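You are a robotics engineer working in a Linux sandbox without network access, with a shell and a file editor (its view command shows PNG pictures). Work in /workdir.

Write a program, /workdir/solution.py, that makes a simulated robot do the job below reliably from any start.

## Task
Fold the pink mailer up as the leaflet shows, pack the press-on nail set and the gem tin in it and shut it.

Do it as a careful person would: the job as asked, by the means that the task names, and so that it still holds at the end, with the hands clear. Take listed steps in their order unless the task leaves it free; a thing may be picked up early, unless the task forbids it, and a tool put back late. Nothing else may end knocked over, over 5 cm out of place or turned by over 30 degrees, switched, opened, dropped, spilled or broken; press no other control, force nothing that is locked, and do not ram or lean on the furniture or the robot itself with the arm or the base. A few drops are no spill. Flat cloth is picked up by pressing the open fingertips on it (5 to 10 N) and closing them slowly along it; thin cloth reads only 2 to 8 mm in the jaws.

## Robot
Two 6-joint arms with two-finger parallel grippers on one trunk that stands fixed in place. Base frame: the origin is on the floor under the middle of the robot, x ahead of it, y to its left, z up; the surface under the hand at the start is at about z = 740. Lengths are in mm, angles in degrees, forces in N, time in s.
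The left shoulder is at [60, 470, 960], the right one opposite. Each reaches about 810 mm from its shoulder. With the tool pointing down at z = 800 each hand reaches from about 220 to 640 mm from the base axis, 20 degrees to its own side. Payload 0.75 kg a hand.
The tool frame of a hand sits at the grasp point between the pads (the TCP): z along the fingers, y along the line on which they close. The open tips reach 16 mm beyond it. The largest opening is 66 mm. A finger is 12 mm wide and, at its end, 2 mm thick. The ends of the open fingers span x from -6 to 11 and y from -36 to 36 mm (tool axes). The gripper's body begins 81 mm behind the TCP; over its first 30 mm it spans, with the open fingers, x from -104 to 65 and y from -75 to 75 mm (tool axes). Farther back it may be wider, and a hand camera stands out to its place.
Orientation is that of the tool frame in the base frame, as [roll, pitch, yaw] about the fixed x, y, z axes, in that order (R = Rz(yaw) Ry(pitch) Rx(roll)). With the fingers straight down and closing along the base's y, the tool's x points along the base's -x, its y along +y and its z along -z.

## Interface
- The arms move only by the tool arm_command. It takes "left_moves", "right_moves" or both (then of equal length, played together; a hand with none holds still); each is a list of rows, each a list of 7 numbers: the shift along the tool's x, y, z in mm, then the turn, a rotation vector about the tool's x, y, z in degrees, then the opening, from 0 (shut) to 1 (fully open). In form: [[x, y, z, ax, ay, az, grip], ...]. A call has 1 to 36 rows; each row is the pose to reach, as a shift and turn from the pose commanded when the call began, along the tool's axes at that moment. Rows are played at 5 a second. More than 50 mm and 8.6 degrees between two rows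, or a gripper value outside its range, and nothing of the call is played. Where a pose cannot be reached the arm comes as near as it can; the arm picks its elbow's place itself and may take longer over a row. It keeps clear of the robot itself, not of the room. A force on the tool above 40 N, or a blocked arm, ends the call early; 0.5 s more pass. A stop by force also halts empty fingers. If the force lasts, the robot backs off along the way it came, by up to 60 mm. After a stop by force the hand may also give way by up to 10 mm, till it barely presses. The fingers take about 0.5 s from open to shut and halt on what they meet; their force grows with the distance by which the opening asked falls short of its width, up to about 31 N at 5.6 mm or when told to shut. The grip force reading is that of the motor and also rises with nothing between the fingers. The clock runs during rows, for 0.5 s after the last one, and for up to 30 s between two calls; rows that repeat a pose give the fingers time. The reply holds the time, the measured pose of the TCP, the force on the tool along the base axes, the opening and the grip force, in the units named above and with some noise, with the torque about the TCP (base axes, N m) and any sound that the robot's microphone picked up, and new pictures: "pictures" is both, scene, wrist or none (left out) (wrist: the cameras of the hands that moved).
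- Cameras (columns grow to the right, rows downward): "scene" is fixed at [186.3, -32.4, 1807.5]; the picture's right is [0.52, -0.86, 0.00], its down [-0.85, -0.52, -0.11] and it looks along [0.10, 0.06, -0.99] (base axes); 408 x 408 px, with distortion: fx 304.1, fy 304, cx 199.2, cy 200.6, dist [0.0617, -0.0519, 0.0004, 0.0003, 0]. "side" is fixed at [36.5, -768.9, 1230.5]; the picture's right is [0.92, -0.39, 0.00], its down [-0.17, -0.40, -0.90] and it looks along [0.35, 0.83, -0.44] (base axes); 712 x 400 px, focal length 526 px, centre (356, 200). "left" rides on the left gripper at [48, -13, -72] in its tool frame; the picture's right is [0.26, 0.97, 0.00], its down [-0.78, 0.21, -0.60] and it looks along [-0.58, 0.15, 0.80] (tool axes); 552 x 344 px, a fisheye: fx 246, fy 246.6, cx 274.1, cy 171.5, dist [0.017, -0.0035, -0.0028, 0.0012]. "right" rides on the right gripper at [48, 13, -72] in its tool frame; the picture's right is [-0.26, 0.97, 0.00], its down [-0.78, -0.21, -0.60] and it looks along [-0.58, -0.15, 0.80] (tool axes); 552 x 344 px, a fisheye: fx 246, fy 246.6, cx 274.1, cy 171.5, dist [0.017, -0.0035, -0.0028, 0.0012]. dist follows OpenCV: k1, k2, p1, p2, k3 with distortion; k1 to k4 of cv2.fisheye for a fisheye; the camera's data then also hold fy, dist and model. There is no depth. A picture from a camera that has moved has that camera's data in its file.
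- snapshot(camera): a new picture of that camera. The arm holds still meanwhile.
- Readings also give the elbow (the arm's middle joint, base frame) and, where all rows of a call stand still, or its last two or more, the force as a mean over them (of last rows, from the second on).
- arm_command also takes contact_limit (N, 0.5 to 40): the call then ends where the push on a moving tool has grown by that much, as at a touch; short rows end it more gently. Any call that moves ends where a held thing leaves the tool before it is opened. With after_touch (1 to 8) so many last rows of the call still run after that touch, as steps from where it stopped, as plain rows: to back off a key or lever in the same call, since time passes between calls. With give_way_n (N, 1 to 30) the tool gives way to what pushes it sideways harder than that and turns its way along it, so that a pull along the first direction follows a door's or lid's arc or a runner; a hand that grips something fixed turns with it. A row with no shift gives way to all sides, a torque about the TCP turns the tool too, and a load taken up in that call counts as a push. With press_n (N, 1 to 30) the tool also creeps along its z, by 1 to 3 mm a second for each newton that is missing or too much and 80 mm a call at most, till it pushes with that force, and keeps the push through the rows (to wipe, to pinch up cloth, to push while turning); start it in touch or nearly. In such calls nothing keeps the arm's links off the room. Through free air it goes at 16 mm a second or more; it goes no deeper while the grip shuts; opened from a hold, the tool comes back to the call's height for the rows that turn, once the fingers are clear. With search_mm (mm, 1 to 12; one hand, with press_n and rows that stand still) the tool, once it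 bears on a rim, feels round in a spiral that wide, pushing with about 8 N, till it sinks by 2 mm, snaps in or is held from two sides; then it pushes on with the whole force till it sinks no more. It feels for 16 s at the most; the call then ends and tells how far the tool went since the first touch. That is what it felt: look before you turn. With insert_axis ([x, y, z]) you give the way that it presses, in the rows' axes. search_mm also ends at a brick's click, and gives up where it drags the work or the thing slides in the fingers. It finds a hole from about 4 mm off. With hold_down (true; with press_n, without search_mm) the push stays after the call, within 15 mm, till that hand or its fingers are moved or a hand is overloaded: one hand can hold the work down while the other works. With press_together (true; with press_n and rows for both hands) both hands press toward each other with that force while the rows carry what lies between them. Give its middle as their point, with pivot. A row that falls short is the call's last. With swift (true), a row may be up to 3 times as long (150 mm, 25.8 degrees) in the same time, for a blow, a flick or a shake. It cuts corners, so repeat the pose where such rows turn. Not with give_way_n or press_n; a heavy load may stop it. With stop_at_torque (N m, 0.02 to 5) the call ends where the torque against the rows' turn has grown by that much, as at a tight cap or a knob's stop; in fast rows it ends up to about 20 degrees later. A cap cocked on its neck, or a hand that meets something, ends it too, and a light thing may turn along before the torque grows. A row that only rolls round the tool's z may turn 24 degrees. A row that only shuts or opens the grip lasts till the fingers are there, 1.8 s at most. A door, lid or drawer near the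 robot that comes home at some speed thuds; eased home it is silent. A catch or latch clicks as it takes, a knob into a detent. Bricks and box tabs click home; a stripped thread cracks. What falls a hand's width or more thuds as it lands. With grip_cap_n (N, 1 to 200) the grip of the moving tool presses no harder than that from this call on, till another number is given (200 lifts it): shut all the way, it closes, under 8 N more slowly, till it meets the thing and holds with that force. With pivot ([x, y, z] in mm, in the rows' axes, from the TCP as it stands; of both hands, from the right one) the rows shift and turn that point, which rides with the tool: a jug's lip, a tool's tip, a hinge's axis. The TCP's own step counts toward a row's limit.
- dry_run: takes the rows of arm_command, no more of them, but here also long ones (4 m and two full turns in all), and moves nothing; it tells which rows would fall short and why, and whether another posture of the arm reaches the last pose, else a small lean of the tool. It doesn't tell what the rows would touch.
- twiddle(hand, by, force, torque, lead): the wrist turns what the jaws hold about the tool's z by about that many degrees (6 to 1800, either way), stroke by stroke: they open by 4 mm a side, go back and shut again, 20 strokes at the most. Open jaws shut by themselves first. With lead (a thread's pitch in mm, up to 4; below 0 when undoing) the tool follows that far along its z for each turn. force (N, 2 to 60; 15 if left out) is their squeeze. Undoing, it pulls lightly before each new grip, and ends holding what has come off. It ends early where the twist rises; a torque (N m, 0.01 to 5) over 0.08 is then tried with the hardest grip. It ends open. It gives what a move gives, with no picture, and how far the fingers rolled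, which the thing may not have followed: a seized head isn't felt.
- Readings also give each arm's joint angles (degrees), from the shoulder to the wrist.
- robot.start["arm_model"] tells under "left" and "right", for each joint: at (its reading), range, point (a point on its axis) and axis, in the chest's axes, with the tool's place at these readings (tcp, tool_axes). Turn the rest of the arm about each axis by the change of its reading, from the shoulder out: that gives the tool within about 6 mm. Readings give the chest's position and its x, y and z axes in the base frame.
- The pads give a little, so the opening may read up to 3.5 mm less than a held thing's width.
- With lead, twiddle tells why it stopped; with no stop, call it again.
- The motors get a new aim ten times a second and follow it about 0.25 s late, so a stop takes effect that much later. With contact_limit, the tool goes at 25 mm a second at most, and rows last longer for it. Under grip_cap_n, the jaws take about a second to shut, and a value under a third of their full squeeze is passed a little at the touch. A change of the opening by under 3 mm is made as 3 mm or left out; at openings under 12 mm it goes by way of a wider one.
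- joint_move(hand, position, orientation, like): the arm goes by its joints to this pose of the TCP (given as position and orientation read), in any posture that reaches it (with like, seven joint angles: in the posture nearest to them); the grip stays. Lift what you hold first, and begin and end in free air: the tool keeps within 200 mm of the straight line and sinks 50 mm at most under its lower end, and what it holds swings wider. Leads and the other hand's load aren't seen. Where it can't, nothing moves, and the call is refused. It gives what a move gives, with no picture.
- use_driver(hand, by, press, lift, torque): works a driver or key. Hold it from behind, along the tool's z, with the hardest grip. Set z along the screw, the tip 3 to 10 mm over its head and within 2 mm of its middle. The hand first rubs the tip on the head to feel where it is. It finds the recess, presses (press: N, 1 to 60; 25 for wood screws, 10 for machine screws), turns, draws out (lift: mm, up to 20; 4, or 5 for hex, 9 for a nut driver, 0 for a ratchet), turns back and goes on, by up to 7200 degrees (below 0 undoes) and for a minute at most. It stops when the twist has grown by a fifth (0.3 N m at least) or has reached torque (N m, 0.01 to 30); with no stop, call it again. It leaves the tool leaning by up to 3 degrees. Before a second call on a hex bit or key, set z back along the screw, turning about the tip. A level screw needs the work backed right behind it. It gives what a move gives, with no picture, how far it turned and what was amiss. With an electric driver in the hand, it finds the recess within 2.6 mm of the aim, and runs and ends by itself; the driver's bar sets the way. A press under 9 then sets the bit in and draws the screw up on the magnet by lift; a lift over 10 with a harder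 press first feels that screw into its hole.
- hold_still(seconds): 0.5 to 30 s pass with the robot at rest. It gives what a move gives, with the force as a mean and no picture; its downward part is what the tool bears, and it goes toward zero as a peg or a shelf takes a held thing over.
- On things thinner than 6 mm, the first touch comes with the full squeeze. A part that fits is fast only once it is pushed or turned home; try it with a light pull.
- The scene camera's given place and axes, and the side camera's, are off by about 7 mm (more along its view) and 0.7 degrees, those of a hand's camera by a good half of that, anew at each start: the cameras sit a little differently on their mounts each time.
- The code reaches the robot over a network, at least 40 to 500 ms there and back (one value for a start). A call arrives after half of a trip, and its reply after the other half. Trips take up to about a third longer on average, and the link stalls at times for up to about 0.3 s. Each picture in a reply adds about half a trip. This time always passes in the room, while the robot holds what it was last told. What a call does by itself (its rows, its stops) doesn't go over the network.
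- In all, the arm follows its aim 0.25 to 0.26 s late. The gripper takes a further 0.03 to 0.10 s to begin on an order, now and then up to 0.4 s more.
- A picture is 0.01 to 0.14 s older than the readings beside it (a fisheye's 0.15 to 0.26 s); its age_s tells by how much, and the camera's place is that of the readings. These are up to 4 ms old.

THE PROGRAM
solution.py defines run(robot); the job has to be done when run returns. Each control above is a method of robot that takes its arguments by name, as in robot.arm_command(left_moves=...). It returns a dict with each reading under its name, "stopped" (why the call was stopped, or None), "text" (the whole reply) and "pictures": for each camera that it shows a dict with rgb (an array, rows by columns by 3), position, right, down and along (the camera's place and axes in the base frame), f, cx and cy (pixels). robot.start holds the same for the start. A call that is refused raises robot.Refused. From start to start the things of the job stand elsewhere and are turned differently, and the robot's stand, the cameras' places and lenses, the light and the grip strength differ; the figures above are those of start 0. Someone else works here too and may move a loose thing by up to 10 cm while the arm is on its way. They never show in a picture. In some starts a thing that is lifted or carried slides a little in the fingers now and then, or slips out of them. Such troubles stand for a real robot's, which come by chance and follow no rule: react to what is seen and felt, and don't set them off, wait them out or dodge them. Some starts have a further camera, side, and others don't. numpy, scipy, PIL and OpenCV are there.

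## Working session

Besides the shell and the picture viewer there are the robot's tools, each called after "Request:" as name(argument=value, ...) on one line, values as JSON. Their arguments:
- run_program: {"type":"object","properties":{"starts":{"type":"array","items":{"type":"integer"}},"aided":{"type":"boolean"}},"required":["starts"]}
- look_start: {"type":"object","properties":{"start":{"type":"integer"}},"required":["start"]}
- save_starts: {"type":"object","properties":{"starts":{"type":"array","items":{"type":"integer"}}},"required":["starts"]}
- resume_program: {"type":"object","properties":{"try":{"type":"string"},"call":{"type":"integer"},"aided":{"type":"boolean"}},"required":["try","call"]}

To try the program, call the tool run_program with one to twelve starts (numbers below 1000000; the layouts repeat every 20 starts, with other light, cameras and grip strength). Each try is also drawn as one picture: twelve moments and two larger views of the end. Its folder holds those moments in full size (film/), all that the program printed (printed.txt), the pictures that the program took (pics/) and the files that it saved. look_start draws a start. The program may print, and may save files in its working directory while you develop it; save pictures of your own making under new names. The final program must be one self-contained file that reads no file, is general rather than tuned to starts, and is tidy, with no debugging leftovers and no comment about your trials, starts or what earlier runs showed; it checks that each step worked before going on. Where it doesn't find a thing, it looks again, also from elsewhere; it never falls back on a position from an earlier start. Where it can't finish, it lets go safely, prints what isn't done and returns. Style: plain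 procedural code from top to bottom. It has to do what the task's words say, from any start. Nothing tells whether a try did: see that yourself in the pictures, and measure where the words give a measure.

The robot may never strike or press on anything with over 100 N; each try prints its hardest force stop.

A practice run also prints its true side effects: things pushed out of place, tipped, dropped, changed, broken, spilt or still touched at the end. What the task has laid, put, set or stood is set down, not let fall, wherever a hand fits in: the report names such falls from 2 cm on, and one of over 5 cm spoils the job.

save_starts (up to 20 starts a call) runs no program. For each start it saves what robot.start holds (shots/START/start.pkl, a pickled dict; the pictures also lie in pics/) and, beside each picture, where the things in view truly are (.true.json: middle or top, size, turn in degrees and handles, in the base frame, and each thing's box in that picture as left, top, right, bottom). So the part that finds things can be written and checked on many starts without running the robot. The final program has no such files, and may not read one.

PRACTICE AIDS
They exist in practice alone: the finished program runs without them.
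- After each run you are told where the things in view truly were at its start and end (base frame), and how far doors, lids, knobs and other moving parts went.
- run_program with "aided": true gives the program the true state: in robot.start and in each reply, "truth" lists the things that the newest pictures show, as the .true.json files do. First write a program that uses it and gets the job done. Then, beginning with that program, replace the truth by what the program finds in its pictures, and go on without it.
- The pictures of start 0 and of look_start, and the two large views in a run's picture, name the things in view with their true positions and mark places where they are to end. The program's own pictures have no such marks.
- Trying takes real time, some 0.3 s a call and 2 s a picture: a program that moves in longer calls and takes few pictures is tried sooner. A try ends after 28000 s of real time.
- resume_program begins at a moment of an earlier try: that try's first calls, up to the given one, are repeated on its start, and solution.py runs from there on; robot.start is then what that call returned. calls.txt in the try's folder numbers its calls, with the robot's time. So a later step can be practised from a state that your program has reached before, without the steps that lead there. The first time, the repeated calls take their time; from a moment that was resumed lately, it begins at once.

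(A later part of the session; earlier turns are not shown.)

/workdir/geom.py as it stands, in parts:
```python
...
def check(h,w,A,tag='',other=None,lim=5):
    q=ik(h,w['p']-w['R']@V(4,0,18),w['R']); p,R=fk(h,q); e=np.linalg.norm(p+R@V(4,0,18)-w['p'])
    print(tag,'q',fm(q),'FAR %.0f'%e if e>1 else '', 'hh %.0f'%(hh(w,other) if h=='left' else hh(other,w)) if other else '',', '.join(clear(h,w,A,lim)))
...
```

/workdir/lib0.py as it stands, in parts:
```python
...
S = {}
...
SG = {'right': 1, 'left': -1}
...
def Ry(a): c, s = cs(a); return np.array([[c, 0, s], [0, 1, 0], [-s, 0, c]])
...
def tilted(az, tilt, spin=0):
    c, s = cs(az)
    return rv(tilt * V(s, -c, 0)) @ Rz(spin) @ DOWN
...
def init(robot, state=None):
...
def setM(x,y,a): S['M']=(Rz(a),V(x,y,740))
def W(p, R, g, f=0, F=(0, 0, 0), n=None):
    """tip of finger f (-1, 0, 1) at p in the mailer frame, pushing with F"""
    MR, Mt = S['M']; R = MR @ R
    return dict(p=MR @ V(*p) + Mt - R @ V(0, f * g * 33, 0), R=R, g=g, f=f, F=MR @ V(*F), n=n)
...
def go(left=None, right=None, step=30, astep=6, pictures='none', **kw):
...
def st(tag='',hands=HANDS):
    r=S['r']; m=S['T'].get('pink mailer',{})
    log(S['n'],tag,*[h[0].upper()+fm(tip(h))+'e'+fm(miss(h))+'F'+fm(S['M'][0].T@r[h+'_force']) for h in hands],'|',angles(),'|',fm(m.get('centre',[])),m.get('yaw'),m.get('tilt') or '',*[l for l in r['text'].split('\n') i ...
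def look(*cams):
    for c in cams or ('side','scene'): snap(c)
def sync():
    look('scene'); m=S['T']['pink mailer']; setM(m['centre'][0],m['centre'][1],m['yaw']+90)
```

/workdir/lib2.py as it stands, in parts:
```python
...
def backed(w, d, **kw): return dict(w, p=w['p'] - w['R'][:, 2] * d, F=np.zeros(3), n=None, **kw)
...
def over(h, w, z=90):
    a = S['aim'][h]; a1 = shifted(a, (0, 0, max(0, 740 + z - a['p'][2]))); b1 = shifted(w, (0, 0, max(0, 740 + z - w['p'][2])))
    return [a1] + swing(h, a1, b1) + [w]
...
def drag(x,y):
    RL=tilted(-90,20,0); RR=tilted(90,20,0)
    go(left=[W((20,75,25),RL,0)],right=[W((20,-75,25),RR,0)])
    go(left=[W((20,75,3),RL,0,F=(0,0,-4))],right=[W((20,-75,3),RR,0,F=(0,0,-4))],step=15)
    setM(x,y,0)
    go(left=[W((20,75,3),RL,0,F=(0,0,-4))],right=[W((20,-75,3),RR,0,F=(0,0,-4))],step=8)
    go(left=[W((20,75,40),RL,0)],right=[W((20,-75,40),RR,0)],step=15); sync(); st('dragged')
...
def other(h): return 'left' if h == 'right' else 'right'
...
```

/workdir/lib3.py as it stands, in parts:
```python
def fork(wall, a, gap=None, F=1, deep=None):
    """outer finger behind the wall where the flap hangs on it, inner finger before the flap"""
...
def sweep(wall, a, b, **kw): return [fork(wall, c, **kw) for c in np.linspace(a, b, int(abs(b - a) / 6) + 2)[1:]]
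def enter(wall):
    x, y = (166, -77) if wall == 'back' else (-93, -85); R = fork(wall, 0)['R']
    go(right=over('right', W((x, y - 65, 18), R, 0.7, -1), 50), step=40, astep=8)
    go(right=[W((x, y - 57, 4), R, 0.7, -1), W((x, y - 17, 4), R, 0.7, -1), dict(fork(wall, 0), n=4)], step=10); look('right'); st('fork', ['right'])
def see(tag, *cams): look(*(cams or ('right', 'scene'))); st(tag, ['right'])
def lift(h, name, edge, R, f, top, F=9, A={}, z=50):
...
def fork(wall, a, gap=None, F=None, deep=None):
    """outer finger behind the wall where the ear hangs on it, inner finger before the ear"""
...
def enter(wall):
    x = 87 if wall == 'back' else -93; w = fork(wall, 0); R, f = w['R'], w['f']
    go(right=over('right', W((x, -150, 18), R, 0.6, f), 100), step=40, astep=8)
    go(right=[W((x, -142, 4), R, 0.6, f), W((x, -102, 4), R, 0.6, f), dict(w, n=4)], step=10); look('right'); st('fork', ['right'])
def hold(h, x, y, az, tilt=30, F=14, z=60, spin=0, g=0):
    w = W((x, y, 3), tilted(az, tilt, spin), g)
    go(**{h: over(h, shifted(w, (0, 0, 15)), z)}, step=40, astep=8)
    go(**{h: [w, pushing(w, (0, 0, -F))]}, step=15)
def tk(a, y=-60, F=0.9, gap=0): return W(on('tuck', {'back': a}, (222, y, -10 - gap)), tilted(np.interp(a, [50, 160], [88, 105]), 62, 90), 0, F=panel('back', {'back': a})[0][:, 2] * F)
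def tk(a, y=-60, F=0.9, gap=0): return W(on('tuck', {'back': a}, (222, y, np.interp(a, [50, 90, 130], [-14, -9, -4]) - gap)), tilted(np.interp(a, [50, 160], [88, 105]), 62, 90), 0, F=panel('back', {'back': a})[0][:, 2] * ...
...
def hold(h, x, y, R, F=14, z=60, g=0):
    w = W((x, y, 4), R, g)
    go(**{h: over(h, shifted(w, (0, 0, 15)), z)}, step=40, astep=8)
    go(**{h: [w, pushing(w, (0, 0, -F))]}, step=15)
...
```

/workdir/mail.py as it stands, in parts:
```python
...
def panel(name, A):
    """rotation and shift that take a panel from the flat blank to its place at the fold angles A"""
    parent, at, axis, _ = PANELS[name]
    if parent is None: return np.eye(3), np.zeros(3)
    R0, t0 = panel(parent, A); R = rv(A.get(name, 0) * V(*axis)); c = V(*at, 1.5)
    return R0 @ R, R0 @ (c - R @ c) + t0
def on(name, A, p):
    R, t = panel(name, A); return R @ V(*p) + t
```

Request:
run_program(starts=[18], aided=true)

```text
start 18: the program ran to its end; ended at 180 s after 109 calls; force stops 0; side effects: order box left side is still touched; picture: runs/019_start18/film.png
truly, at the start (base frame, mm): pink mailer middle [347.0, 48.0, 741.0], turned -82.0 degrees; press-on nail set middle [299.0, -318.0, 748.0], turned -120.0 degrees; pink mailer inside top [351.0, 49.0, 743.0], turned -82.0 degrees; gem tin middle [313.0, 308.0, 748.0], turned -62.0 degrees; pink mailer right inner wall middle [373.0, -133.0, 741.0], turned to -0.0 degrees (shut 90.0, open 0.0); pink mailer right wall top middle [369.0, -101.0, 741.0], turned to -0.0 degrees (shut 90.0, open 0.0); pink mailer right outer wall middle [364.0, -69.0, 741.0], turned to -0.0 degrees (shut 90.0, open 0.0); pink mailer right front ear middle [284.0, -70.0, 741.0], turned to -0.0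 degrees (shut 90.0, open 0.0); pink mailer right back ear middle [441.0, -47.0, 741.0], turned to 0.0 degrees (shut 90.0, open 0.0); pink mailer left wall top middle [325.0, 197.0, 741.0], turned to -0.0 degrees (shut 90.0, open 0.0); pink mailer left inner wall middle [321.0, 229.0, 741.0], turned to -0.0 degrees (shut 90.0, open 0.0); pink mailer left outer wall middle [330.0, 165.0, 741.0], turned to -0.0 degrees (shut 90.0, open 0.0); pink mailer left back ear middle [410.0, 166.0, 741.0], turned to 0.0 degrees (shut 90.0, open 0.0); pink mailer right lid wing middle [520.0, -26.0, 741.0], turned to 0.0 degrees (shut 90.0, open 0.0); pink mailer left front ear middle [253.0, 143.0, 741.0], turned to -0.0 degrees (shut 90.0, open 0.0); pink mailer left lid wing middle [492.0, 169.0, 741.0], turned to 0.0 degrees (shut 90.0, open 0.0)
truly, at the end (base frame, mm): pink mailer middle [367.0, 10.0, 742.0], turned -84.0 degrees; press-on nail set middle [299.0, -318.0, 748.0], turned -120.0 degrees; pink mailer inside top [371.0, 10.0, 743.0], turned -84.0 degrees; gem tin middle [313.0, 308.0, 748.0], turned -62.0 degrees; pink mailer left wall top middle [351.0, 160.0, 741.0], turned to 0.8 degrees (shut 90.0, open 0.0); pink mailer left inner wall middle [347.0, 191.0, 742.0], turned to -0.0 degrees (shut 90.0, open 0.0); pink mailer left outer wall middle [354.0, 127.0, 741.0], turned to -0.1 degrees (shut 90.0, open 0.0); pink mailer left back ear middle [412.0, 123.0, 769.0], turned to -1.3 degrees (shut 90.0, open 0.0); pink mailer left front ear middle [293.0, 110.0, 767.0], turned to -1.5 degrees (shut 90.0, open 0.0); pink mailer right lid wing middle [439.0, -81.0, 850.0], turned to -0.4 degrees (shut 90.0, open 0.0); pink mailer left lid wing middle [417.0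, 114.0, 850.0], turned to 0.0 degrees (shut 90.0, open 0.0); pink mailer right back ear middle [437.0, -91.0, 769.0], turned to -2.9 degrees (shut 90.0, open 0.0); pink mailer back wall middle [424.0, 16.0, 771.0], turned to 79.1 degrees (shut 90.0, open 0.0); pink mailer front wall middle [305.0, 3.0, 768.0], turned to 67.1 degrees (shut 90.0, open 0.0); pink mailer tuck flap middle [425.0, 16.0, 925.0], turned to 1.5 degrees (shut 90.0, open 0.0); pink mailer lid middle [428.0, 16.0, 849.0], turned to 12.7 degrees (shut 90.0, open 0.0)
truly, parts that move: pink mailer right inner wall turns from 90 (shut) to 0 (open) degrees: -0 at the start, -0 to -0 on the way, -0 at the end; pink mailer right wall top turns from 90 (shut) to 0 (open) degrees: -0 at the start, -0 to -0 on the way, 0 at the end; pink mailer right outer wall turns from 90 (shut) to 0 (open) degrees: -0 at the start, -0 to 0.1 on the way, 0 at the end; pink mailer right front ear turns from 90 (shut) to 0 (open) degrees: -0 at the start, -15.8 to 48.5 on the way, -2.9 at the end; pink mailer right back ear turns from 90 (shut) to 0 (open) degrees: 0 at the start, -13.5 to 47.2 on the way, -2.9 at the end; pink mailer left wall top turns from 90 (shut) to 0 (open) degrees: -0 at the start, -0 to 0.8 on the way, 0.8 at the end; pink mailer left inner wall turns from 90 (shut) to 0 (open) degrees: -0 at the start, -0 to -0 on the way, -0 at the end; pink mailer left outer wall turns from 90 (shut) to 0 (open) degrees: -0 at the start, -0.1 to 2.6 on the way, -0.1 at the end
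```

```bash
cd /workdir; cat runs/019*/log.txt | cut -c1-170
```

```text
5 dragged L(26 65 36)e(-1 2 -4)F(0 0 -6) R(17 -90 36)e(-2 -4 -4)F(4 4 -5) |  | (366 5 742) -87.0 
10 dragged L(21 74 37)e(-2 0 -3)F(-1 -1 -6) R(17 -80 36)e(-4 -4 -4)F(5 4 -4) |  | (366 1 741) -89.0 
14 hold L(-16 33 4)e(1 3 0)F(1 -2 27) R(57 -161 58)e(-3 -1 -2)F(6 4 -4) |  | (366 1 741) -89.0 
20 ('bear', -1) lifted R(80 -119 35)e(-0 -6 -6)F(-5 -9 1) | rbe=47 | (367 1 741) -89.0 
23 ('bear', -1) left R(79 -131 41)e(-1 -1 -4)F(12 10 -4) | rbe=22 | (367 1 741) -89.0 
27 fork R(90 -90 2)e(2 1 2)F(-9 -7 6) | rbe=37 | (367 1 741) -89.0 
30 a45 12.5 R(84 -91 17)e(5 -10 -6)F(12 0 -11) | bw=28 rbe=37 | (366 1 742) -89.0 
33 a100 11.9 R(58 -89 32)e(11 -11 -2)F(13 -3 -6) | bw=81 rbe=16 | (366 1 741) -89.0 
36 flat 5.2 1.8 R(51 -89 35)e(3 -6 -2)F(-1 -5 1) | bw=93 rbe=-14 | (365 1 741) -90.0 
40 open R(82 -81 18)e(-2 1 -1)F(-13 -5 4) | bw=45 rbe=-3 | (365 1 741) -90.0 
43 rest R(111 -129 50)e(-0 -1 -5)F(-0 1 -5) | bw=45 rbe=-3 | (365 1 741) -90.0 
47 hold L(29 32 4)e(1 1 -0)F(-1 2 26) R(120 -131 53)e(1 -1 -2)F(1 1 -3) | bw=44 rbe=-3 | (362 5 741) -90.0 
53 ('fear', -1) lifted R(-79 -117 38)e(1 -4 -3)F(-0 -6 -1) | bw=44 rfe=48 rbe=-3 | (362 5 741) -90.0 
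56 ('fear', -1) left R(-79 -131 46)e(1 -1 0)F(5 8 -4) | bw=44 rfe=23 rbe=-3 | (362 5 741) -90.0 
60 fork R(-91 -90 3)e(2 1 4)F(-4 -7 10) | bw=44 rfe=37 rbe=-3 | (363 5 741) -90.0 
63 a45 13.9 R(-81 -86 23)e(2 -5 -4)F(-4 -6 -8) | fw=37 bw=44 rfe=38 rbe=-3 | (363 6 742) -91.0 
66 a94 12.5 R(-49 -80 37)e(1 -2 -1)F(-11 -6 4) | fw=93 bw=44 rfe=17 rbe=-3 | (364 6 741) -90.0 
left tool 67
70 flat 6.4 11.3 R(-47 -85 41)e(5 -2 -1)F(7 10 -6) | fw=73 bw=44 rfe=-8 rbe=-3 | (372 4 742) -84.0 1
74 a130 36.0 R(-32 -78 29)e(-2 -1 -2)F(-10 -5 7) | fw=99 bw=43 rfe=2 rbe=-3 | (372 4 741) -84.0 
77 a163 37.7 R(-21 -76 18)e(-6 2 3)F(-15 -10 23) | fw=142 bw=43 lfe=-14 rfe=-16 rbe=-3 | (372 4 741) -84.0 
82 rest R(-61 -134 86)e(-1 0 1)F(4 5 -6) | fw=77 bw=43 rfe=-3 rbe=-3 | (372 4 741) -84.0 
88 hold L(3 138 7)e(-1 -0 3)F(-6 5 26) R(-82 -132 87)e(-2 -1 2)F(2 2 -4) | fw=77 bw=43 rfe=-3 rbe=-3 | (367 10 742) -84.0 
92 behind R(187 -62 98)e(-1 -2 -6)F(-16 -7 4) | fw=77 bw=43 rfe=-3 rbe=-3 | (367 10 742) -84.0 
96 to 100 R(31 -63 165)e(0 -3 -6)F(12 4 -5) | fw=77 bw=96 l=6 low=3 rfe=-3 rbe=-3 | (367 10 746) -84.0 3
100 to 135 R(-65 -61 128)e(0 -1 2)F(4 -0 3) | fw=77 bw=96 l=6 rfe=-3 rbe=-3 | (367 10 741) -84.0 
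104 to 158 R(-103 -61 72)e(1 -1 2)F(2 -1 5) | fw=67 bw=96 l=29 tf=2 lbe=-6 rfe=-3 rbe=-3 | (367 10 742) -84.0 
108 back R(121 -153 151)e(-1 -3 -6)F(13 3 -4) | fw=67 bw=79 l=13 rfe=-3 rbe=-3 | (367 10 742) -84.0 
```

```bash
cd /workdir; cat >> lib3.py <<'EOF'
def flatten(wall, a):
    go(right=[fork(wall, a, az=4, deep=-3), dict(fork(wall, a, az=10, gap=5.5, deep=-5), n=4), dict(fork(wall, a, az=10, gap=5.5, deep=-5), n=2)]); see('flat %.1f %.1f' % (S['r']['right_opening'], S['r']['right_finger_force']), 'side', 'right')
    go(right=[dict(fork(wall, a, az=8, gap=14), n=2)])
def side(h): return -SG[h]
def lean(h, az, tilt, spin=0): return tilted(SG[h] * az, tilt, SG[h] * spin)
def ear(h, wall, a, e, gap=0, F=1.1, r=35):
    s = side(h); k = 1 if wall == 'back' else -1; name = (wall[0] + 'ear', s); A = {wall: a, name: e}
    az = np.interp(e, [0, 60, 150], [100, 85, 55] if k > 0 else [80, 90, 105])
    return W(on(name, A, (k * (51.5 + 22), s * (85 + r), -np.interp(e, [0, 60], [9, 5]) - gap)), lean(h, az, 45, 180), 0, F=panel(name, A)[0][:, 2] * F)
EOF
cat > p1.py <<'EOF'
from geom import *
exec(open('lib2.py').read()); exec(open('lib3.py').read())
setM(368,0,0)
for h in ('right','left'):
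 hf=W((0,-side(h)*145,4),lean(other(h),90,35,-90),0)
 for wall in ('front','back'):
  for e,gap in ((0,12),(0,0),(30,0),(60,0),(90,0),(120,0),(150,0)):
    A={'front':75,'back':76,(wall[0]+'ear',side(h)):e}
    if wall=='back': A['fear',side(h)]=80
    check(h,ear(h,wall,A[wall],e,gap),A,'%s %d'%(wall,e),hf,lim=3)
EOF
python p1.py
```

```text
front 0 q (45 28 135 131 32 98)  hh 268 d405/stand 0
front 0 q (43 28 133 126 32 101)  hh 265 d405/stand 0, tip+1/fearR 1, fin+1/fearR 0, tip-1/fearR 0, fin-1/fearR 0
front 30 q (39 29 128 109 33 117)  hh 262 tip+1/fearR 3, fin+1/fearR 3, tip-1/fearR 0, fin-1/fearR 0
front 60 q (37 30 122 95 34 131)  hh 249 tip+1/fearR 3, tip-1/fearR 0, fin-1/fearR 1
front 90 q (37 33 116 85 37 143)  hh 232 tip-1/fearR 2
front 120 q (39 35 110 79 39 152)  hh 213 tip+1/fearR 3, tip-1/fearR 1
front 150 q (40 37 107 75 42 159)  hh 199 tip+1/fearR 1, tip-1/fearR 1
back 0 q (26 44 93 64 49 159)  hh 268 fin-1/bearR 2
back 0 q (26 43 96 65 48 158)  hh 265 tip+1/bearR 0, fin+1/bearR 0, tip-1/bearR 0, fin-1/bearR 0
back 30 q (29 38 106 75 41 147)  hh 261 tip+1/bearR 1, fin+1/bearR 1, tip-1/bearR 0, fin-1/bearR 0
back 60 q (33 34 112 88 34 136)  hh 248 tip+1/bearR 3, tip-1/bearR 0, fin-1/bearR 1
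back 90 q (39 33 116 106 26 120)  hh 231 tip-1/bearR 2
back 120 q (44 33 116 128 19 100)  hh 212 tip-1/bearR 1
back 150 q (49 35 113 160 13 70)  hh 193 tip+1/bearR 2, fin+1/fearR 0, tip-1/bearR 1
front 0 q (45 28 135 131 32 98)  hh 268 d405/stand 0
front 0 q (43 28 133 126 32 101)  hh 265 d405/stand 0, tip+1/fearL 0, fin+1/fearL 0, tip-1/fearL 1, fin-1/fearL 0
front 30 q (39 29 128 109 33 117)  hh 262 tip+1/fearL 0, fin+1/fearL 0, tip-1/fearL 3, fin-1/fearL 3
front 60 q (37 30 122 95 34 131)  hh 249 tip+1/fearL 0, fin+1/fearL 1, tip-1/fearL 3
front 90 q (37 33 116 85 37 143)  hh 232 tip+1/fearL 2
front 120 q (39 35 110 79 39 152)  hh 213 tip+1/fearL 1, tip-1/fearL 3
front 150 q (40 37 107 75 42 159)  hh 199 tip+1/fearL 1, tip-1/fearL 1
back 0 q (26 44 93 64 49 159)  hh 268 fin+1/bearL 2
back 0 q (26 43 96 65 48 158)  hh 265 tip+1/bearL 0, fin+1/bearL 0, tip-1/bearL 0, fin-1/bearL 0
back 30 q (29 38 106 75 41 147)  hh 261 tip+1/bearL 0, fin+1/bearL 0, tip-1/bearL 1, fin-1/bearL 1
back 60 q (33 34 112 88 34 136)  hh 248 tip+1/bearL 0, fin+1/bearL 1, tip-1/bearL 3
back 90 q (39 33 116 106 26 120)  hh 231 tip+1/bearL 2
back 120 q (44 33 116 128 19 100)  hh 212 tip+1/bearL 1
back 150 q (49 35 113 160 13 70)  hh 193 tip+1/bearL 1, tip-1/bearL 2, fin-1/fearL 0
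```

```bash
cd /workdir; cat >> lib3.py <<'EOF'
def ear(h, wall, a, e, gap=0, F=1.1, r=35):
    s = side(h); k = 1 if wall == 'back' else -1; name = (wall[0] + 'ear', s); A = {wall: a, name: e}
    R = lean(h, np.interp(e, [0, 60, 150], [100, 85, 62]), np.interp(e, [60, 150], [45, 38]), 180) if k > 0 else lean(h, np.interp(e, [0, 60, 150], [80, 90, 100]), 45, 90)
    return W(on(name, A, (k * (51.5 + 22), s * (85 + r), -np.interp(e, [0, 60], [9, 5]) - gap)), R, 0, F=panel(name, A)[0][:, 2] * F)
def ang(n): return S['T']['pink mailer ' + n]['now']
def see(tag, *cams, h='right'): look(*(cams or (h, 'scene'))); st(tag, [h])
def fold_ear(h, wall, top=152):
    a = ang(wall + ' wall')
    go(**{h: over(h, ear(h, wall, a, 0, 12, 0, 70), 90)}, step=40, astep=8)
    go(**{h: [ear(h, wall, a, 0, 12, 0)]}, step=15); last = 0
    for e in (60, 110, top):
        go(**{h: [ear(h, wall, a, b) for b in np.linspace(last, e, 6)[1:]]}); see('%s ear %d' % (wall, e), h, 'scene', h=h); last = e
    go(**{h: [ear(h, wall, a, b, F=0) for b in range(top - 10, 60, -15)]}); go(**{h: [backed(S['aim'][h], 60)]}); see('left', h, 'scene', h=h)
EOF
cat > e20.py <<'EOF'
def main(robot):
    init(robot); setM(347,48,8.2)
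    drag(370,-5); drag(368,0)
    go(right=[W((60,-160,60),tilted(90,15),1)])
    hold('left',-17,30,Ry(-12)@tilted(-90,10,180),F=24,z=110); sync(); st('hold')
    lift('right',('bear',-1),(80,-133),tilted(90,15),-1,55,F=7); sync()
    enter('back')
    go(right=sweep('back',0,103),astep=8); see('a100','side','scene')
    flatten('back',103)
    go(right=[fork('back',a,gap=30,F=F,az=az,deep=4,n0=n0) for a,F,az,n0 in ((90,3,8,0),(75,1,16,0),(60,0,25,3),(46,0,32,9))])
    go(right=[backed(S['aim']['right'],65)]); see('rest'); sync()
    hold('left',22,35,tilted(-90,20,180),F=24,z=25); sync(); st('hold')
    lift('right',('fear',-1),(-80,-133),tilted(90,15),-1,55,F=7,z=110); sync()
    enter('front')
    go(right=sweep('front',0,92),astep=8); see('a92')
    flatten('front',92)
    go(right=sweep('front',92,145),astep=8); see('a145')
    go(right=sweep('front',145,70,gap=35,F=0,deep=5)); go(right=[backed(S['aim']['right'],70)]); see('rest','right','scene','side'); sync()
    hold('left',0,145,tilted(-90,35,-90),F=20,z=100); sync(); look('left'); st('hold')
    go(right=over('right',tk(42,-150,0),170),step=40,astep=8)
    go(right=[tk(42,-60,0)],step=15)
    go(right=[tk(b) for b in np.linspace(42,146,14)[1:]],step=15); see('to 146','scene','side','right')
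    go(right=[tk(b,F=0) for b in range(135,60,-10)]+[tk(65,-150,0)],step=20); see('back','scene','side','left'); sync()
    fold_ear('right','back'); sync(); fold_ear('right','front'); sync()
    look('side')
EOF
./mk e20.py
```

```text
(no output)
```

Request:
run_program(starts=[18], aided=true)

```text
start 18: the program ran to its end; ended at 214 s after 121 calls; force stops 0; side effects: order box left side is still touched; picture: runs/020_start18/film.png
truly, at the start (base frame, mm): pink mailer middle [347.0, 48.0, 741.0], turned -82.0 degrees; press-on nail set middle [299.0, -318.0, 748.0], turned -120.0 degrees; pink mailer inside top [351.0, 49.0, 743.0], turned -82.0 degrees; gem tin middle [313.0, 308.0, 748.0], turned -62.0 degrees; pink mailer right inner wall middle [373.0, -133.0, 741.0], turned to -0.0 degrees (shut 90.0, open 0.0); pink mailer right wall top middle [369.0, -101.0, 741.0], turned to -0.0 degrees (shut 90.0, open 0.0); pink mailer right outer wall middle [364.0, -69.0, 741.0], turned to -0.0 degrees (shut 90.0, open 0.0); pink mailer right front ear middle [284.0, -70.0, 741.0], turned to -0.0 degrees (shut 90.0, open 0.0); pink mailer right back ear middle [441.0, -47.0, 741.0], turned to 0.0 degrees (shut 90.0, open 0.0); pink mailer left wall top middle [325.0, 197.0, 741.0], turned to -0.0 degrees (shut 90.0, open 0.0); pink mailer left inner wall middle [321.0, 229.0, 741.0], turned to -0.0 degrees (shut 90.0, open 0.0); pink mailer left outer wall middle [330.0, 165.0, 741.0], turned to -0.0 degrees (shut 90.0, open 0.0); pink mailer left back ear middle [410.0, 166.0, 741.0], turned to 0.0 degrees (shut 90.0, open 0.0); pink mailer right lid wing middle [520.0, -26.0, 741.0], turned to 0.0 degrees (shut 90.0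, open 0.0); pink mailer left front ear middle [253.0, 143.0, 741.0], turned to -0.0 degrees (shut 90.0, open 0.0); pink mailer left lid wing middle [492.0, 169.0, 741.0], turned to 0.0 degrees (shut 90.0, open 0.0)
truly, at the end (base frame, mm): pink mailer middle [370.0, 9.0, 742.0], turned -83.0 degrees; press-on nail set middle [299.0, -318.0, 748.0], turned -120.0 degrees; pink mailer inside top [374.0, 10.0, 743.0], turned -83.0 degrees; gem tin middle [313.0, 308.0, 748.0], turned -62.0 degrees; pink mailer left wall top middle [351.0, 159.0, 741.0], turned to 0.7 degrees (shut 90.0, open 0.0); pink mailer left outer wall middle [355.0, 126.0, 741.0], turned to -0.1 degrees (shut 90.0, open 0.0); pink mailer left inner wall middle [347.0, 191.0, 742.0], turned to -0.0 degrees (shut 90.0, open 0.0); pink mailer left back ear middle [421.0, 124.0, 766.0], turned to -1.2 degrees (shut 90.0, open 0.0); pink mailer left front ear middle [288.0, 107.0, 763.0], turned to 0.1 degrees (shut 90.0, open 0.0); pink mailer right front ear middle [329.0, -86.0, 777.0], turned to 78.2 degrees (shut 90.0, open 0.0); pink mailer right wall top middle [388.0, -140.0, 742.0], turned to 0.8 degrees (shut 90.0, open 0.0); pink mailer right inner wall middle [392.0, -172.0, 742.0], turned to -0.0 degrees (shut 90.0, open 0.0); pink mailer right outer wall middle [384.0, -108.0, 742.0], turned to 0.0 degrees (shut 90.0, open 0.0); pink mailer right back ear middle [426.0, -74.0, 777.0], turned to 78.1 degrees (shut 90.0, open 0.0); pink mailer left lid wing middle [459.0, 120.0, 838.0], turned to 0.0 degrees (shut 90.0, open 0.0); pink mailer right lid wing middle [480.0, -76.0, 840.0], turned to 9.9 degrees (shut 90.0, open 0.0)
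truly, parts that move: pink mailer right inner wall turns from 90 (shut) to 0 (open) degrees: -0 at the start, -0 to -0 on the way, -0 at the end; pink mailer right wall top turns from 90 (shut) to 0 (open) degrees: -0 at the start, -0 to 0.9 on the way, 0.8 at the end; pink mailer right outer wall turns from 90 (shut) to 0 (open) degrees: -0 at the start, -0 to -0 on the way, 0 at the end; pink mailer right front ear turns from 90 (shut) to 0 (open) degrees: -0 at the start, -0 to 144.7 on the way, 78.2 at the end; pink mailer right back ear turns from 90 (shut) to 0 (open) degrees: 0 at the start, -11 to 144 on the way, 78.1 at the end; pink mailer left wall top turns from 90 (shut) to 0 (open) degrees: -0 at the start, -0 to 0.7 on the way, 0.7 at the end; pink mailer left inner wall turns from 90 (shut) to 0 (open) degrees: -0 at the start, -0 to -0 on the way, -0 at the end; pink mailer left outer wall turns from 90 (shut) to 0 (open) degrees: -0 at the start, -0.1 to 2.3 on the way, -0.1 at the end
```

```bash
cd /workdir; cat runs/020*/log.txt | cut -c1-170
```

```text
5 dragged L(26 63 36)e(-1 1 -4)F(0 -0 -6) R(17 -91 36)e(-3 -3 -4)F(4 4 -5) |  | (366 7 741) -87.0 
10 dragged L(20 73 38)e(-2 -0 -2)F(-0 -1 -6) R(13 -80 35)e(-7 -3 -5)F(-1 -0 -5) |  | (367 2 742) -89.0 
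14 hold L(-16 33 5)e(1 3 1)F(1 -2 28) R(57 -161 57)e(-3 -1 -3)F(5 3 -4) |  | (367 2 741) -89.0 
20 ('bear', -1) lifted R(80 -120 34)e(0 -7 -7)F(-4 -9 1) | rbe=47 | (367 2 741) -89.0 
23 ('bear', -1) left R(79 -130 42)e(-1 -0 -4)F(12 10 -4) | rbe=22 | (367 2 741) -89.0 
27 fork R(92 -91 2)e(3 0 2)F(-5 -4 5) | rbe=37 | (367 2 741) -89.0 
30 a100 R(56 -89 33)e(10 -11 -0)F(13 -2 -4) | bw=87 rbe=15 | (367 2 741) -89.0 
33 flat 3.5 11.1 R(43 -89 41)e(-1 0 1)F(0 -2 3) | bw=98 rbe=-6 | (365 1 741) -90.0 
38 rest R(110 -129 52)e(-2 -1 -3)F(-0 0 -5) | bw=44 rbe=-2 | (365 1 741) -90.0 
42 hold L(28 32 4)e(3 1 -0)F(-4 4 22) R(119 -130 55)e(0 -1 -0)F(1 1 -6) | bw=44 rbe=-2 | (362 5 741) -90.0 
48 ('fear', -1) lifted R(-79 -116 38)e(1 -3 -3)F(0 -8 -1) | bw=48 rfe=50 rbe=-2 | (362 5 741) -90.0 
51 ('fear', -1) left R(-79 -131 46)e(1 -1 0)F(4 6 -4) | bw=48 rfe=24 rbe=-2 | (362 5 741) -90.0 
55 fork R(-91 -90 3)e(3 1 3)F(-3 -8 8) | bw=48 rfe=37 rbe=-2 | (362 5 741) -90.0 
58 a92 R(-47 -84 37)e(5 -5 -1)F(-6 -5 1) | fw=92 bw=47 rfe=15 rbe=-2 | (366 6 741) -89.0 
61 flat 5.5 1.5 R(-48 -91 46)e(4 -3 -0)F(4 6 -9) | fw=89 bw=47 rbe=-2 | (366 5 741) -89.0 
65 a145 R(-28 -76 23)e(-6 2 -2)F(-13 -5 9) | fw=102 bw=47 rfe=12 rbe=-2 | (375 5 741) -83.0 
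70 rest R(-66 -133 84)e(2 1 1)F(5 4 -6) | fw=56 bw=47 rfe=11 rbe=-2 | (375 5 741) -83.0 
75 hold L(5 139 6)e(0 -0 2)F(-4 5 27) R(-90 -130 84)e(0 -0 2)F(3 2 -6) | fw=56 bw=46 rfe=11 rbe=-2 | (369 10 742) -83.0 
81 to 146 R(-86 -60 103)e(1 0 1)F(3 -0 5) | fw=56 bw=138 l=13 lbe=-4 rfe=11 rbe=-2 rlw=10 | (369 10 741) -83.0 
85 back R(134 -150 147)e(-2 -0 -4)F(13 4 -4) | fw=56 bw=73 rfe=11 rbe=-2 rlw=10 | (369 10 742) -83.0 
92 back ear 60 R(32 -108 29)e(0 0 -1)F(8 3 -6) | fw=56 bw=73 rfe=11 rbe=56 rlw=10 | (369 9 743) -83.0 1
95 back ear 110 R(24 -80 32)e(-0 -0 -1)F(4 1 -4) | fw=56 bw=70 rfe=11 rbe=105 rlw=10 | (369 9 742) -83.0 
98 back ear 152 R(38 -58 30)e(1 -1 1)F(-6 -6 4) | fw=56 bw=62 rfe=11 rbe=144 rlw=10 | (369 9 742) -83.0 
102 left R(22 -145 74)e(-2 1 0)F(7 3 -6) | fw=56 bw=62 rfe=11 rbe=78 rlw=10 | (369 9 742) -83.0 
109 front ear 60 R(-43 -106 36)e(-1 2 1)F(-8 -3 3) | fw=62 bw=62 low=2 rfe=56 rbe=78 rlw=10 | (370 9 745) -83.0 2
112 front ear 110 R(-35 -79 40)e(-0 0 1)F(-7 -6 4) | fw=53 bw=62 rfe=109 rbe=78 rlw=10 | (370 9 742) -83.0 
115 front ear 152 R(-46 -56 33)e(-0 1 1)F(-7 -7 4) | fw=51 bw=62 rfe=145 rbe=78 rlw=10 | (370 9 742) -83.0 
119 left R(-40 -147 79)e(-2 0 -0)F(6 3 -6) | fw=50 bw=62 rfe=78 rbe=78 rlw=10 | (370 9 742) -83.0 
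```

```bash
cd /workdir && ls && cat lib0.py mail.py
```

```text
cal0.py
e1.py
e10.py
e11.py
e12.py
e13.py
e14.py
e15.py
e16.py
e17.py
e18.py
e19.py
e2.py
e20.py
e3.py
e4.py
e5.py
e6.py
e7.py
fit0.py
fit3.pkl
g.py
geom.py
jt.py
kin.py
lib0.py
lib1.py
lib2.py
lib3.py
mail.py
mk
outl.npz
outl.py
p1.py
pics
runs
shots
solution.py
start0
stiff.py
tail.py
tools.py
v
vw.py
import numpy as np, cv2, pickle, time, os
from scipy.spatial.transform import Rotation as Rot
np.set_printoptions(precision=1, suppress=True, linewidth=200)
S = {}
HANDS = ('left', 'right')
SG = {'right': 1, 'left': -1}
KP = np.array([85, 265, 227, 78, 60, 15.])
FRIC = np.array([0.3, 0.6, 0.45, 0.25, 0.25, 0.3])
SAG = np.array([0, -0.25, 0.15, 0, 0, 0])
def log(*a):
    with open('log.txt', 'a') as f: print(*a, file=f)
def rpy(o): return Rot.from_euler('xyz', o, degrees=True).as_matrix()
def rv(v): return Rot.from_rotvec(np.asarray(v, float), degrees=True).as_matrix()
def torv(R): return Rot.from_matrix(R).as_rotvec(degrees=True)
def V(*a): return np.array(a, float)
def unit(v): return np.asarray(v, float) / np.linalg.norm(v)
def cs(a): return np.cos(np.radians(a)), np.sin(np.radians(a))
def Ry(a): c, s = cs(a); return np.array([[c, 0, s], [0, 1, 0], [-s, 0, c]])
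def Rz(a): c, s = cs(a); return np.array([[c, -s, 0], [s, c, 0], [0, 0, 1]])
def Rx(a): c, s = cs(a); return np.array([[1, 0, 0], [0, c, -s], [0, s, c]])
DOWN = Ry(180)
def tilted(az, tilt, spin=0):
    c, s = cs(az)
    return rv(tilt * V(s, -c, 0)) @ Rz(spin) @ DOWN
def chain(h, q):
    s = SG[h]; sh = V(60, -470 * s, 960.2)
    A = Rz(s * q[0]); B = A @ Ry(q[1]); el = sh + B @ [59.55, 0, 300]; C = B @ Ry(q[2]); w = el + C @ [0, 0, 300]; D = C @ Rz(s * q[3]); R = D @ Ry(q[4]) @ Rz(s * q[5])
    return w + R @ [0, 0, 199.75], R, np.array([sh, sh, el, w, w, w]), np.array([[0, 0, s], A[:, 1], A[:, 1], s * C[:, 2], D[:, 1], s * R[:, 2]])
def fk(h, q): return chain(h, q)[:2]
def ik(h, p, R):
    s = SG[h]; w = p - R @ [0, 0, 199.75] - [60, -470 * s, 960.2]
    a = np.degrees(np.arctan2(w[1], w[0])); L1 = np.hypot(59.55, 300); off = np.arctan2(59.55, 300)
    e = np.arccos(np.clip((w @ w - L1 * L1 - 300 ** 2) / (600 * L1), -1, 1)); q3 = np.degrees(e + off)
    q1 = np.degrees(np.arctan2(np.hypot(w[0], w[1]), w[2]) - np.arctan2(300 * np.sin(e), L1 + 300 * np.cos(e)) - off)
    M = (Rz(a) @ Ry(q1 + q3)).T @ R
    return np.r_[s * a, q1, q3, np.degrees([s * np.arctan2(M[1, 2], M[0, 2]), np.arccos(np.clip(M[2, 2], -1, 1)), s * np.arctan2(M[2, 1], -M[2, 0])])]
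CAL={'right':(V(-0.03,0,0,1.78,-3.27,1.72),V(.34,.74,-.78),V(-5.8,-5.5,4.8)),'left':(V(-0.2,-0.3,-0.31,1.33,0.57,-0.34),V(-.43,.22,.02),V(-.3,.5,1))}
C0=V(350,0,740)
def true_of(h,q):
    dq,br,bt=CAL[h]; p,R=fk(h,q+dq); B=rv(br); return B@(p-C0)+C0+bt,B@R
def joints_for(h,p,R):
    dq,br,bt=CAL[h]; B=rv(br); return ik(h,B.T@(p-C0-bt)+C0,B.T@R)-dq
def pose(h, r=None):
    r = r or S['r']
    return np.array(r[h + '_position'], float), rpy(r[h + '_orientation'])
def init(robot, state=None):
    S['robot'] = robot; S['r'] = robot.start; S['n'] = 0; S['T'] = {}
    S['cmd'] = {h: pose(h) for h in HANDS}
    S['aim'] = {}
    for h in HANDS:
        p, R = true_of(h, ik(h, *pose(h))); S['aim'][h] = dict(p=p + R @ V(4, 0, 18), R=R, g=min(1, robot.start[h + '_opening'] / 66), f=0, F=np.zeros(3))
    S['lag'] = {h: np.zeros(6) for h in HANDS}; S['q'] = {h: ik(h, *pose(h)) for h in HANDS}
    if state:
        import glob
        d = pickle.load(open(glob.glob('/workdir/runs/%03d_*/log.pkl' % state[0])[0], 'rb'))
        S.update([e[1] for e in d if e[1]['n'] == state[1]][-1])
    S['log'] = []; note(robot.start); keep('start', robot.start)
def keep(tag, r):
    import copy
    S['log'].append((tag, copy.deepcopy({k: v for k, v in S.items() if k not in ('log', 'robot', 'r')}), {**{k: v for k, v in S['r'].items() if k != 'pictures'}, **r}))
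def note(r):
    for t in r.get('truth', []) or []: S['T'][t['name']] = t
def call(name, **kw):
    r = getattr(S['robot'], name)(**kw); S['n'] += 1
    if 'left_position' in r: S['r'] = r
    note(r); keep(name, r)
    return r
def setM(x,y,a): S['M']=(Rz(a),V(x,y,740))
def W(p, R, g, f=0, F=(0, 0, 0), n=None):
    """tip of finger f (-1, 0, 1) at p in the mailer frame, pushing with F"""
    MR, Mt = S['M']; R = MR @ R
    return dict(p=MR @ V(*p) + Mt - R @ V(0, f * g * 33, 0), R=R, g=g, f=f, F=MR @ V(*F), n=n)
def steps(h, wps, step, astep):
    a = S['aim'][h]; out = []
    for b in wps:
        v = torv(a['R'].T @ b['R'])
        k = b['n'] or max(1, int(np.ceil(max(np.linalg.norm(b['p'] - a['p']) / step, np.linalg.norm(v) / astep, np.linalg.norm(b['F'] - a['F']) / 3))))
        for u in np.arange(1, k + 1) / k:
            out.append(dict(b, R=a['R'] @ rv(v * u), **{key: a[key] + (b[key] - a[key]) * u for key in ('p', 'F', 'g')}))
        a = b
    return out
def command(h, a):
    q = joints_for(h, a['p'] - a['R'] @ V(4, 0, 18), a['R'])
    if (q[4] < 12 or q[2] < 30 or abs(q[5]) > 170 or abs(q[3]) > 170 or q[1] > 68) and S.get('warned') != S['n']: S['warned'] = S['n']; log('WARN', S['n'], h, q)
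    S['lag'][h] = np.clip(S['lag'][h] + (q - S['q'][h]) / 0.4, -1, 1); S['q'][h] = q; S['aim'][h] = a
    p, R, pts, ax = chain(h, q); at = p + R @ V(4, a['f'] * a['g'] * 33, 18)
    tau = np.sum(ax * np.cross((at - pts) / 1000, a['F']), 1)
    return fk(h, q + S['lag'][h] * FRIC + SAG + np.degrees(tau / KP))
def between(a, b):
    turn = {h: torv(a[h][1].T @ b[h][1]) for h in HANDS}
    k = int(max(max(np.linalg.norm(b[h][0] - a[h][0]) / 49, np.linalg.norm(turn[h]) / 8.4) for h in HANDS)) + 1
    return [{h: (a[h][0] + (b[h][0] - a[h][0]) * u, a[h][1] @ rv(turn[h] * u), b[h][2]) for h in HANDS} for u in np.arange(1, k + 1) / k]
def go(left=None, right=None, step=30, astep=6, pictures='none', **kw):
    seq = {h: steps(h, w or [dict(S['aim'][h], n=1)], step, astep) for h, w in (('left', left), ('right', right))}
    path = [{h: (*command(h, s[min(i, len(s) - 1)]), s[min(i, len(s) - 1)]['g']) for h, s in seq.items()} for i in range(max(len(s) for s in seq.values()))]
    while path:
        rows = []; which = []
        for i, row in enumerate(path):
            new = between(rows[-1] if rows else S['cmd'], row); rows += new; which += [i] * len(new)
        args = {}; n = min(36, len(rows))
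        for h in HANDS:
            p0, R0 = S['cmd'][h]; part = [row[h] for row in rows[:n]]
            if dict(left=left, right=right)[h] or np.linalg.norm(part[-1][0] - p0) > 0.2:
                args[h + '_moves'] = [[float(x) for x in np.r_[R0.T @ (p - p0), torv(R0.T @ R), np.clip(g, 0, 1)]] for p, R, g in part]; S['cmd'][h] = part[-1][:2]
        r = call('arm_command', pictures=pictures if n == len(rows) else 'none', **args, **kw)
        short = [l for l in r['text'].split('\n') if 'out of reach' in l]
        if r['stopped']: S['cmd'] = {h: pose(h) for h in HANDS}
        if r['stopped'] and 'left the tool' in r['stopped']:
            path = path[which[int(r['stopped'].split('row ')[1].split()[0]) - 1]:]; log('left tool', S['n'])
            continue
        if r['stopped'] or short:
            log('STOPPED', S['n'], (r['stopped'] or '')[:90], [l[:10] + l[58:] for l in short])
            for h, w in (('left', left), ('right', right)):
                if w: S['cmd'][h] = pose(h); S['q'][h] = ik(h, *pose(h)); p, R = true_of(h, S['q'][h]); S['aim'][h] = dict(S['aim'][h], p=p + R @ V(4, 0, 18), R=R, F=np.zeros(3))
            break
        path = path[which[n]:] if n < len(rows) else []
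    return r
def snap(c): return call('snapshot', camera=c)
def dump(): pickle.dump(S['log'], open('log.pkl', 'wb'))
def tip(h,f=None):
    f = S['aim'][h]['f'] if f is None else f
    MR,Mt=S['M']; p,R=true_of(h,ik(h,*pose(h))); return MR.T@(p+R@V(4,f*S['r'][h+'_opening']/2,18)-Mt)
def miss(h):
    p,R=true_of(h,ik(h,*pose(h))); return S['M'][0].T@(p+R@V(4,0,18)-S['aim'][h]['p'])
def angles():
    ks=['front wall','back wall','lid','tuck flap']+[a+' '+b for a in ('left','right') for b in ('outer wall','wall top','inner wall','front ear','back ear','lid wing')]
    return ' '.join('%s=%.0f'%(''.join(w[0] for w in k.split()),S['T']['pink mailer '+k]['now']) for k in ks if 'pink mailer '+k in S['T'] and abs(S['T']['pink mailer '+k]['now'])>1.5)
def fm(v): return '('+' '.join('%.0f'%x for x in v)+')'
def st(tag='',hands=HANDS):
    r=S['r']; m=S['T'].get('pink mailer',{})
    log(S['n'],tag,*[h[0].upper()+fm(tip(h))+'e'+fm(miss(h))+'F'+fm(S['M'][0].T@r[h+'_force']) for h in hands],'|',angles(),'|',fm(m.get('centre',[])),m.get('yaw'),m.get('tilt') or '',*[l for l in r['text'].split('\n') if 'sound' in l or 'hear' in l])
def look(*cams):
    for c in cams or ('side','scene'): snap(c)
def sync():
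    look('scene'); m=S['T']['pink mailer']; setM(m['centre'][0],m['centre'][1],m['yaw']+90)
# panels: parent, hinge point, hinge axis (positive = folding up), outline in the flat blank
def mirror(pts): return [(x, -y) for x, y in pts]
def both(pts): return pts + mirror(pts[::-1])
PANELS = {'floor': (None, None, None, both([(-51.5, 87), (51.5, 87)])),
          'front': ('floor', (-51.5, 0), (0, 1, 0), both([(-102, 3), (-111, 13), (-111, 84), (-51.5, 84)])),
          'back': ('floor', (51.5, 0), (0, -1, 0), both([(51.5, 84), (110.7, 84)])),
          'lid': ('back', (110.7, 0), (0, -1, 0), both([(110.7, 77), (210, 77)])),
          'tuck': ('lid', (210, 0), (0, -1, 0), both([(210, 72.5), (243, 72.5), (254, 69), (260.5, 60), (263, 50)]))}
for s in (1, -1):
    for name, parent, y, pts in (
            ('fear', 'front', 85, [(-55, 85), (-107.5, 85), (-107.5, 108), (-93, 133), (-55, 133)]),
            ('bear', 'back', 85, [(55, 85), (107.5, 85), (107.5, 108), (93, 133), (55, 133)]),
            ('outer', 'floor', 88.3, [(-52.5, 88.3), (52.5, 88.3), (52.5, 147.2), (-52.5, 147.2)]),
            ('top', ('outer', s), 147.2, [(-50, 147.2), (50, 147.2), (50, 154.1), (-50, 154.1)]),
            ('inner', ('top', s), 154.1, [(-48.5, 154.1), (48.5, 154.1), (45.5, 212), (-45.5, 212)]),
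            ('wing', 'lid', 77, [(112, 77), (113, 82), (123.5, 103), (133, 112.5), (151, 125.3), (160, 127.5), (184.5, 127.5), (201, 82), (202, 77)])):
        PANELS[name, s] = (parent, (0, s * y), (s, 0, 0), pts if s > 0 else mirror(pts))
def panel(name, A):
    """rotation and shift that take a panel from the flat blank to its place at the fold angles A"""
    parent, at, axis, _ = PANELS[name]
    if parent is None: return np.eye(3), np.zeros(3)
    R0, t0 = panel(parent, A); R = rv(A.get(name, 0) * V(*axis)); c = V(*at, 1.5)
    return R0 @ R, R0 @ (c - R @ c) + t0
def on(name, A, p):
    R, t = panel(name, A); return R @ V(*p) + t
```

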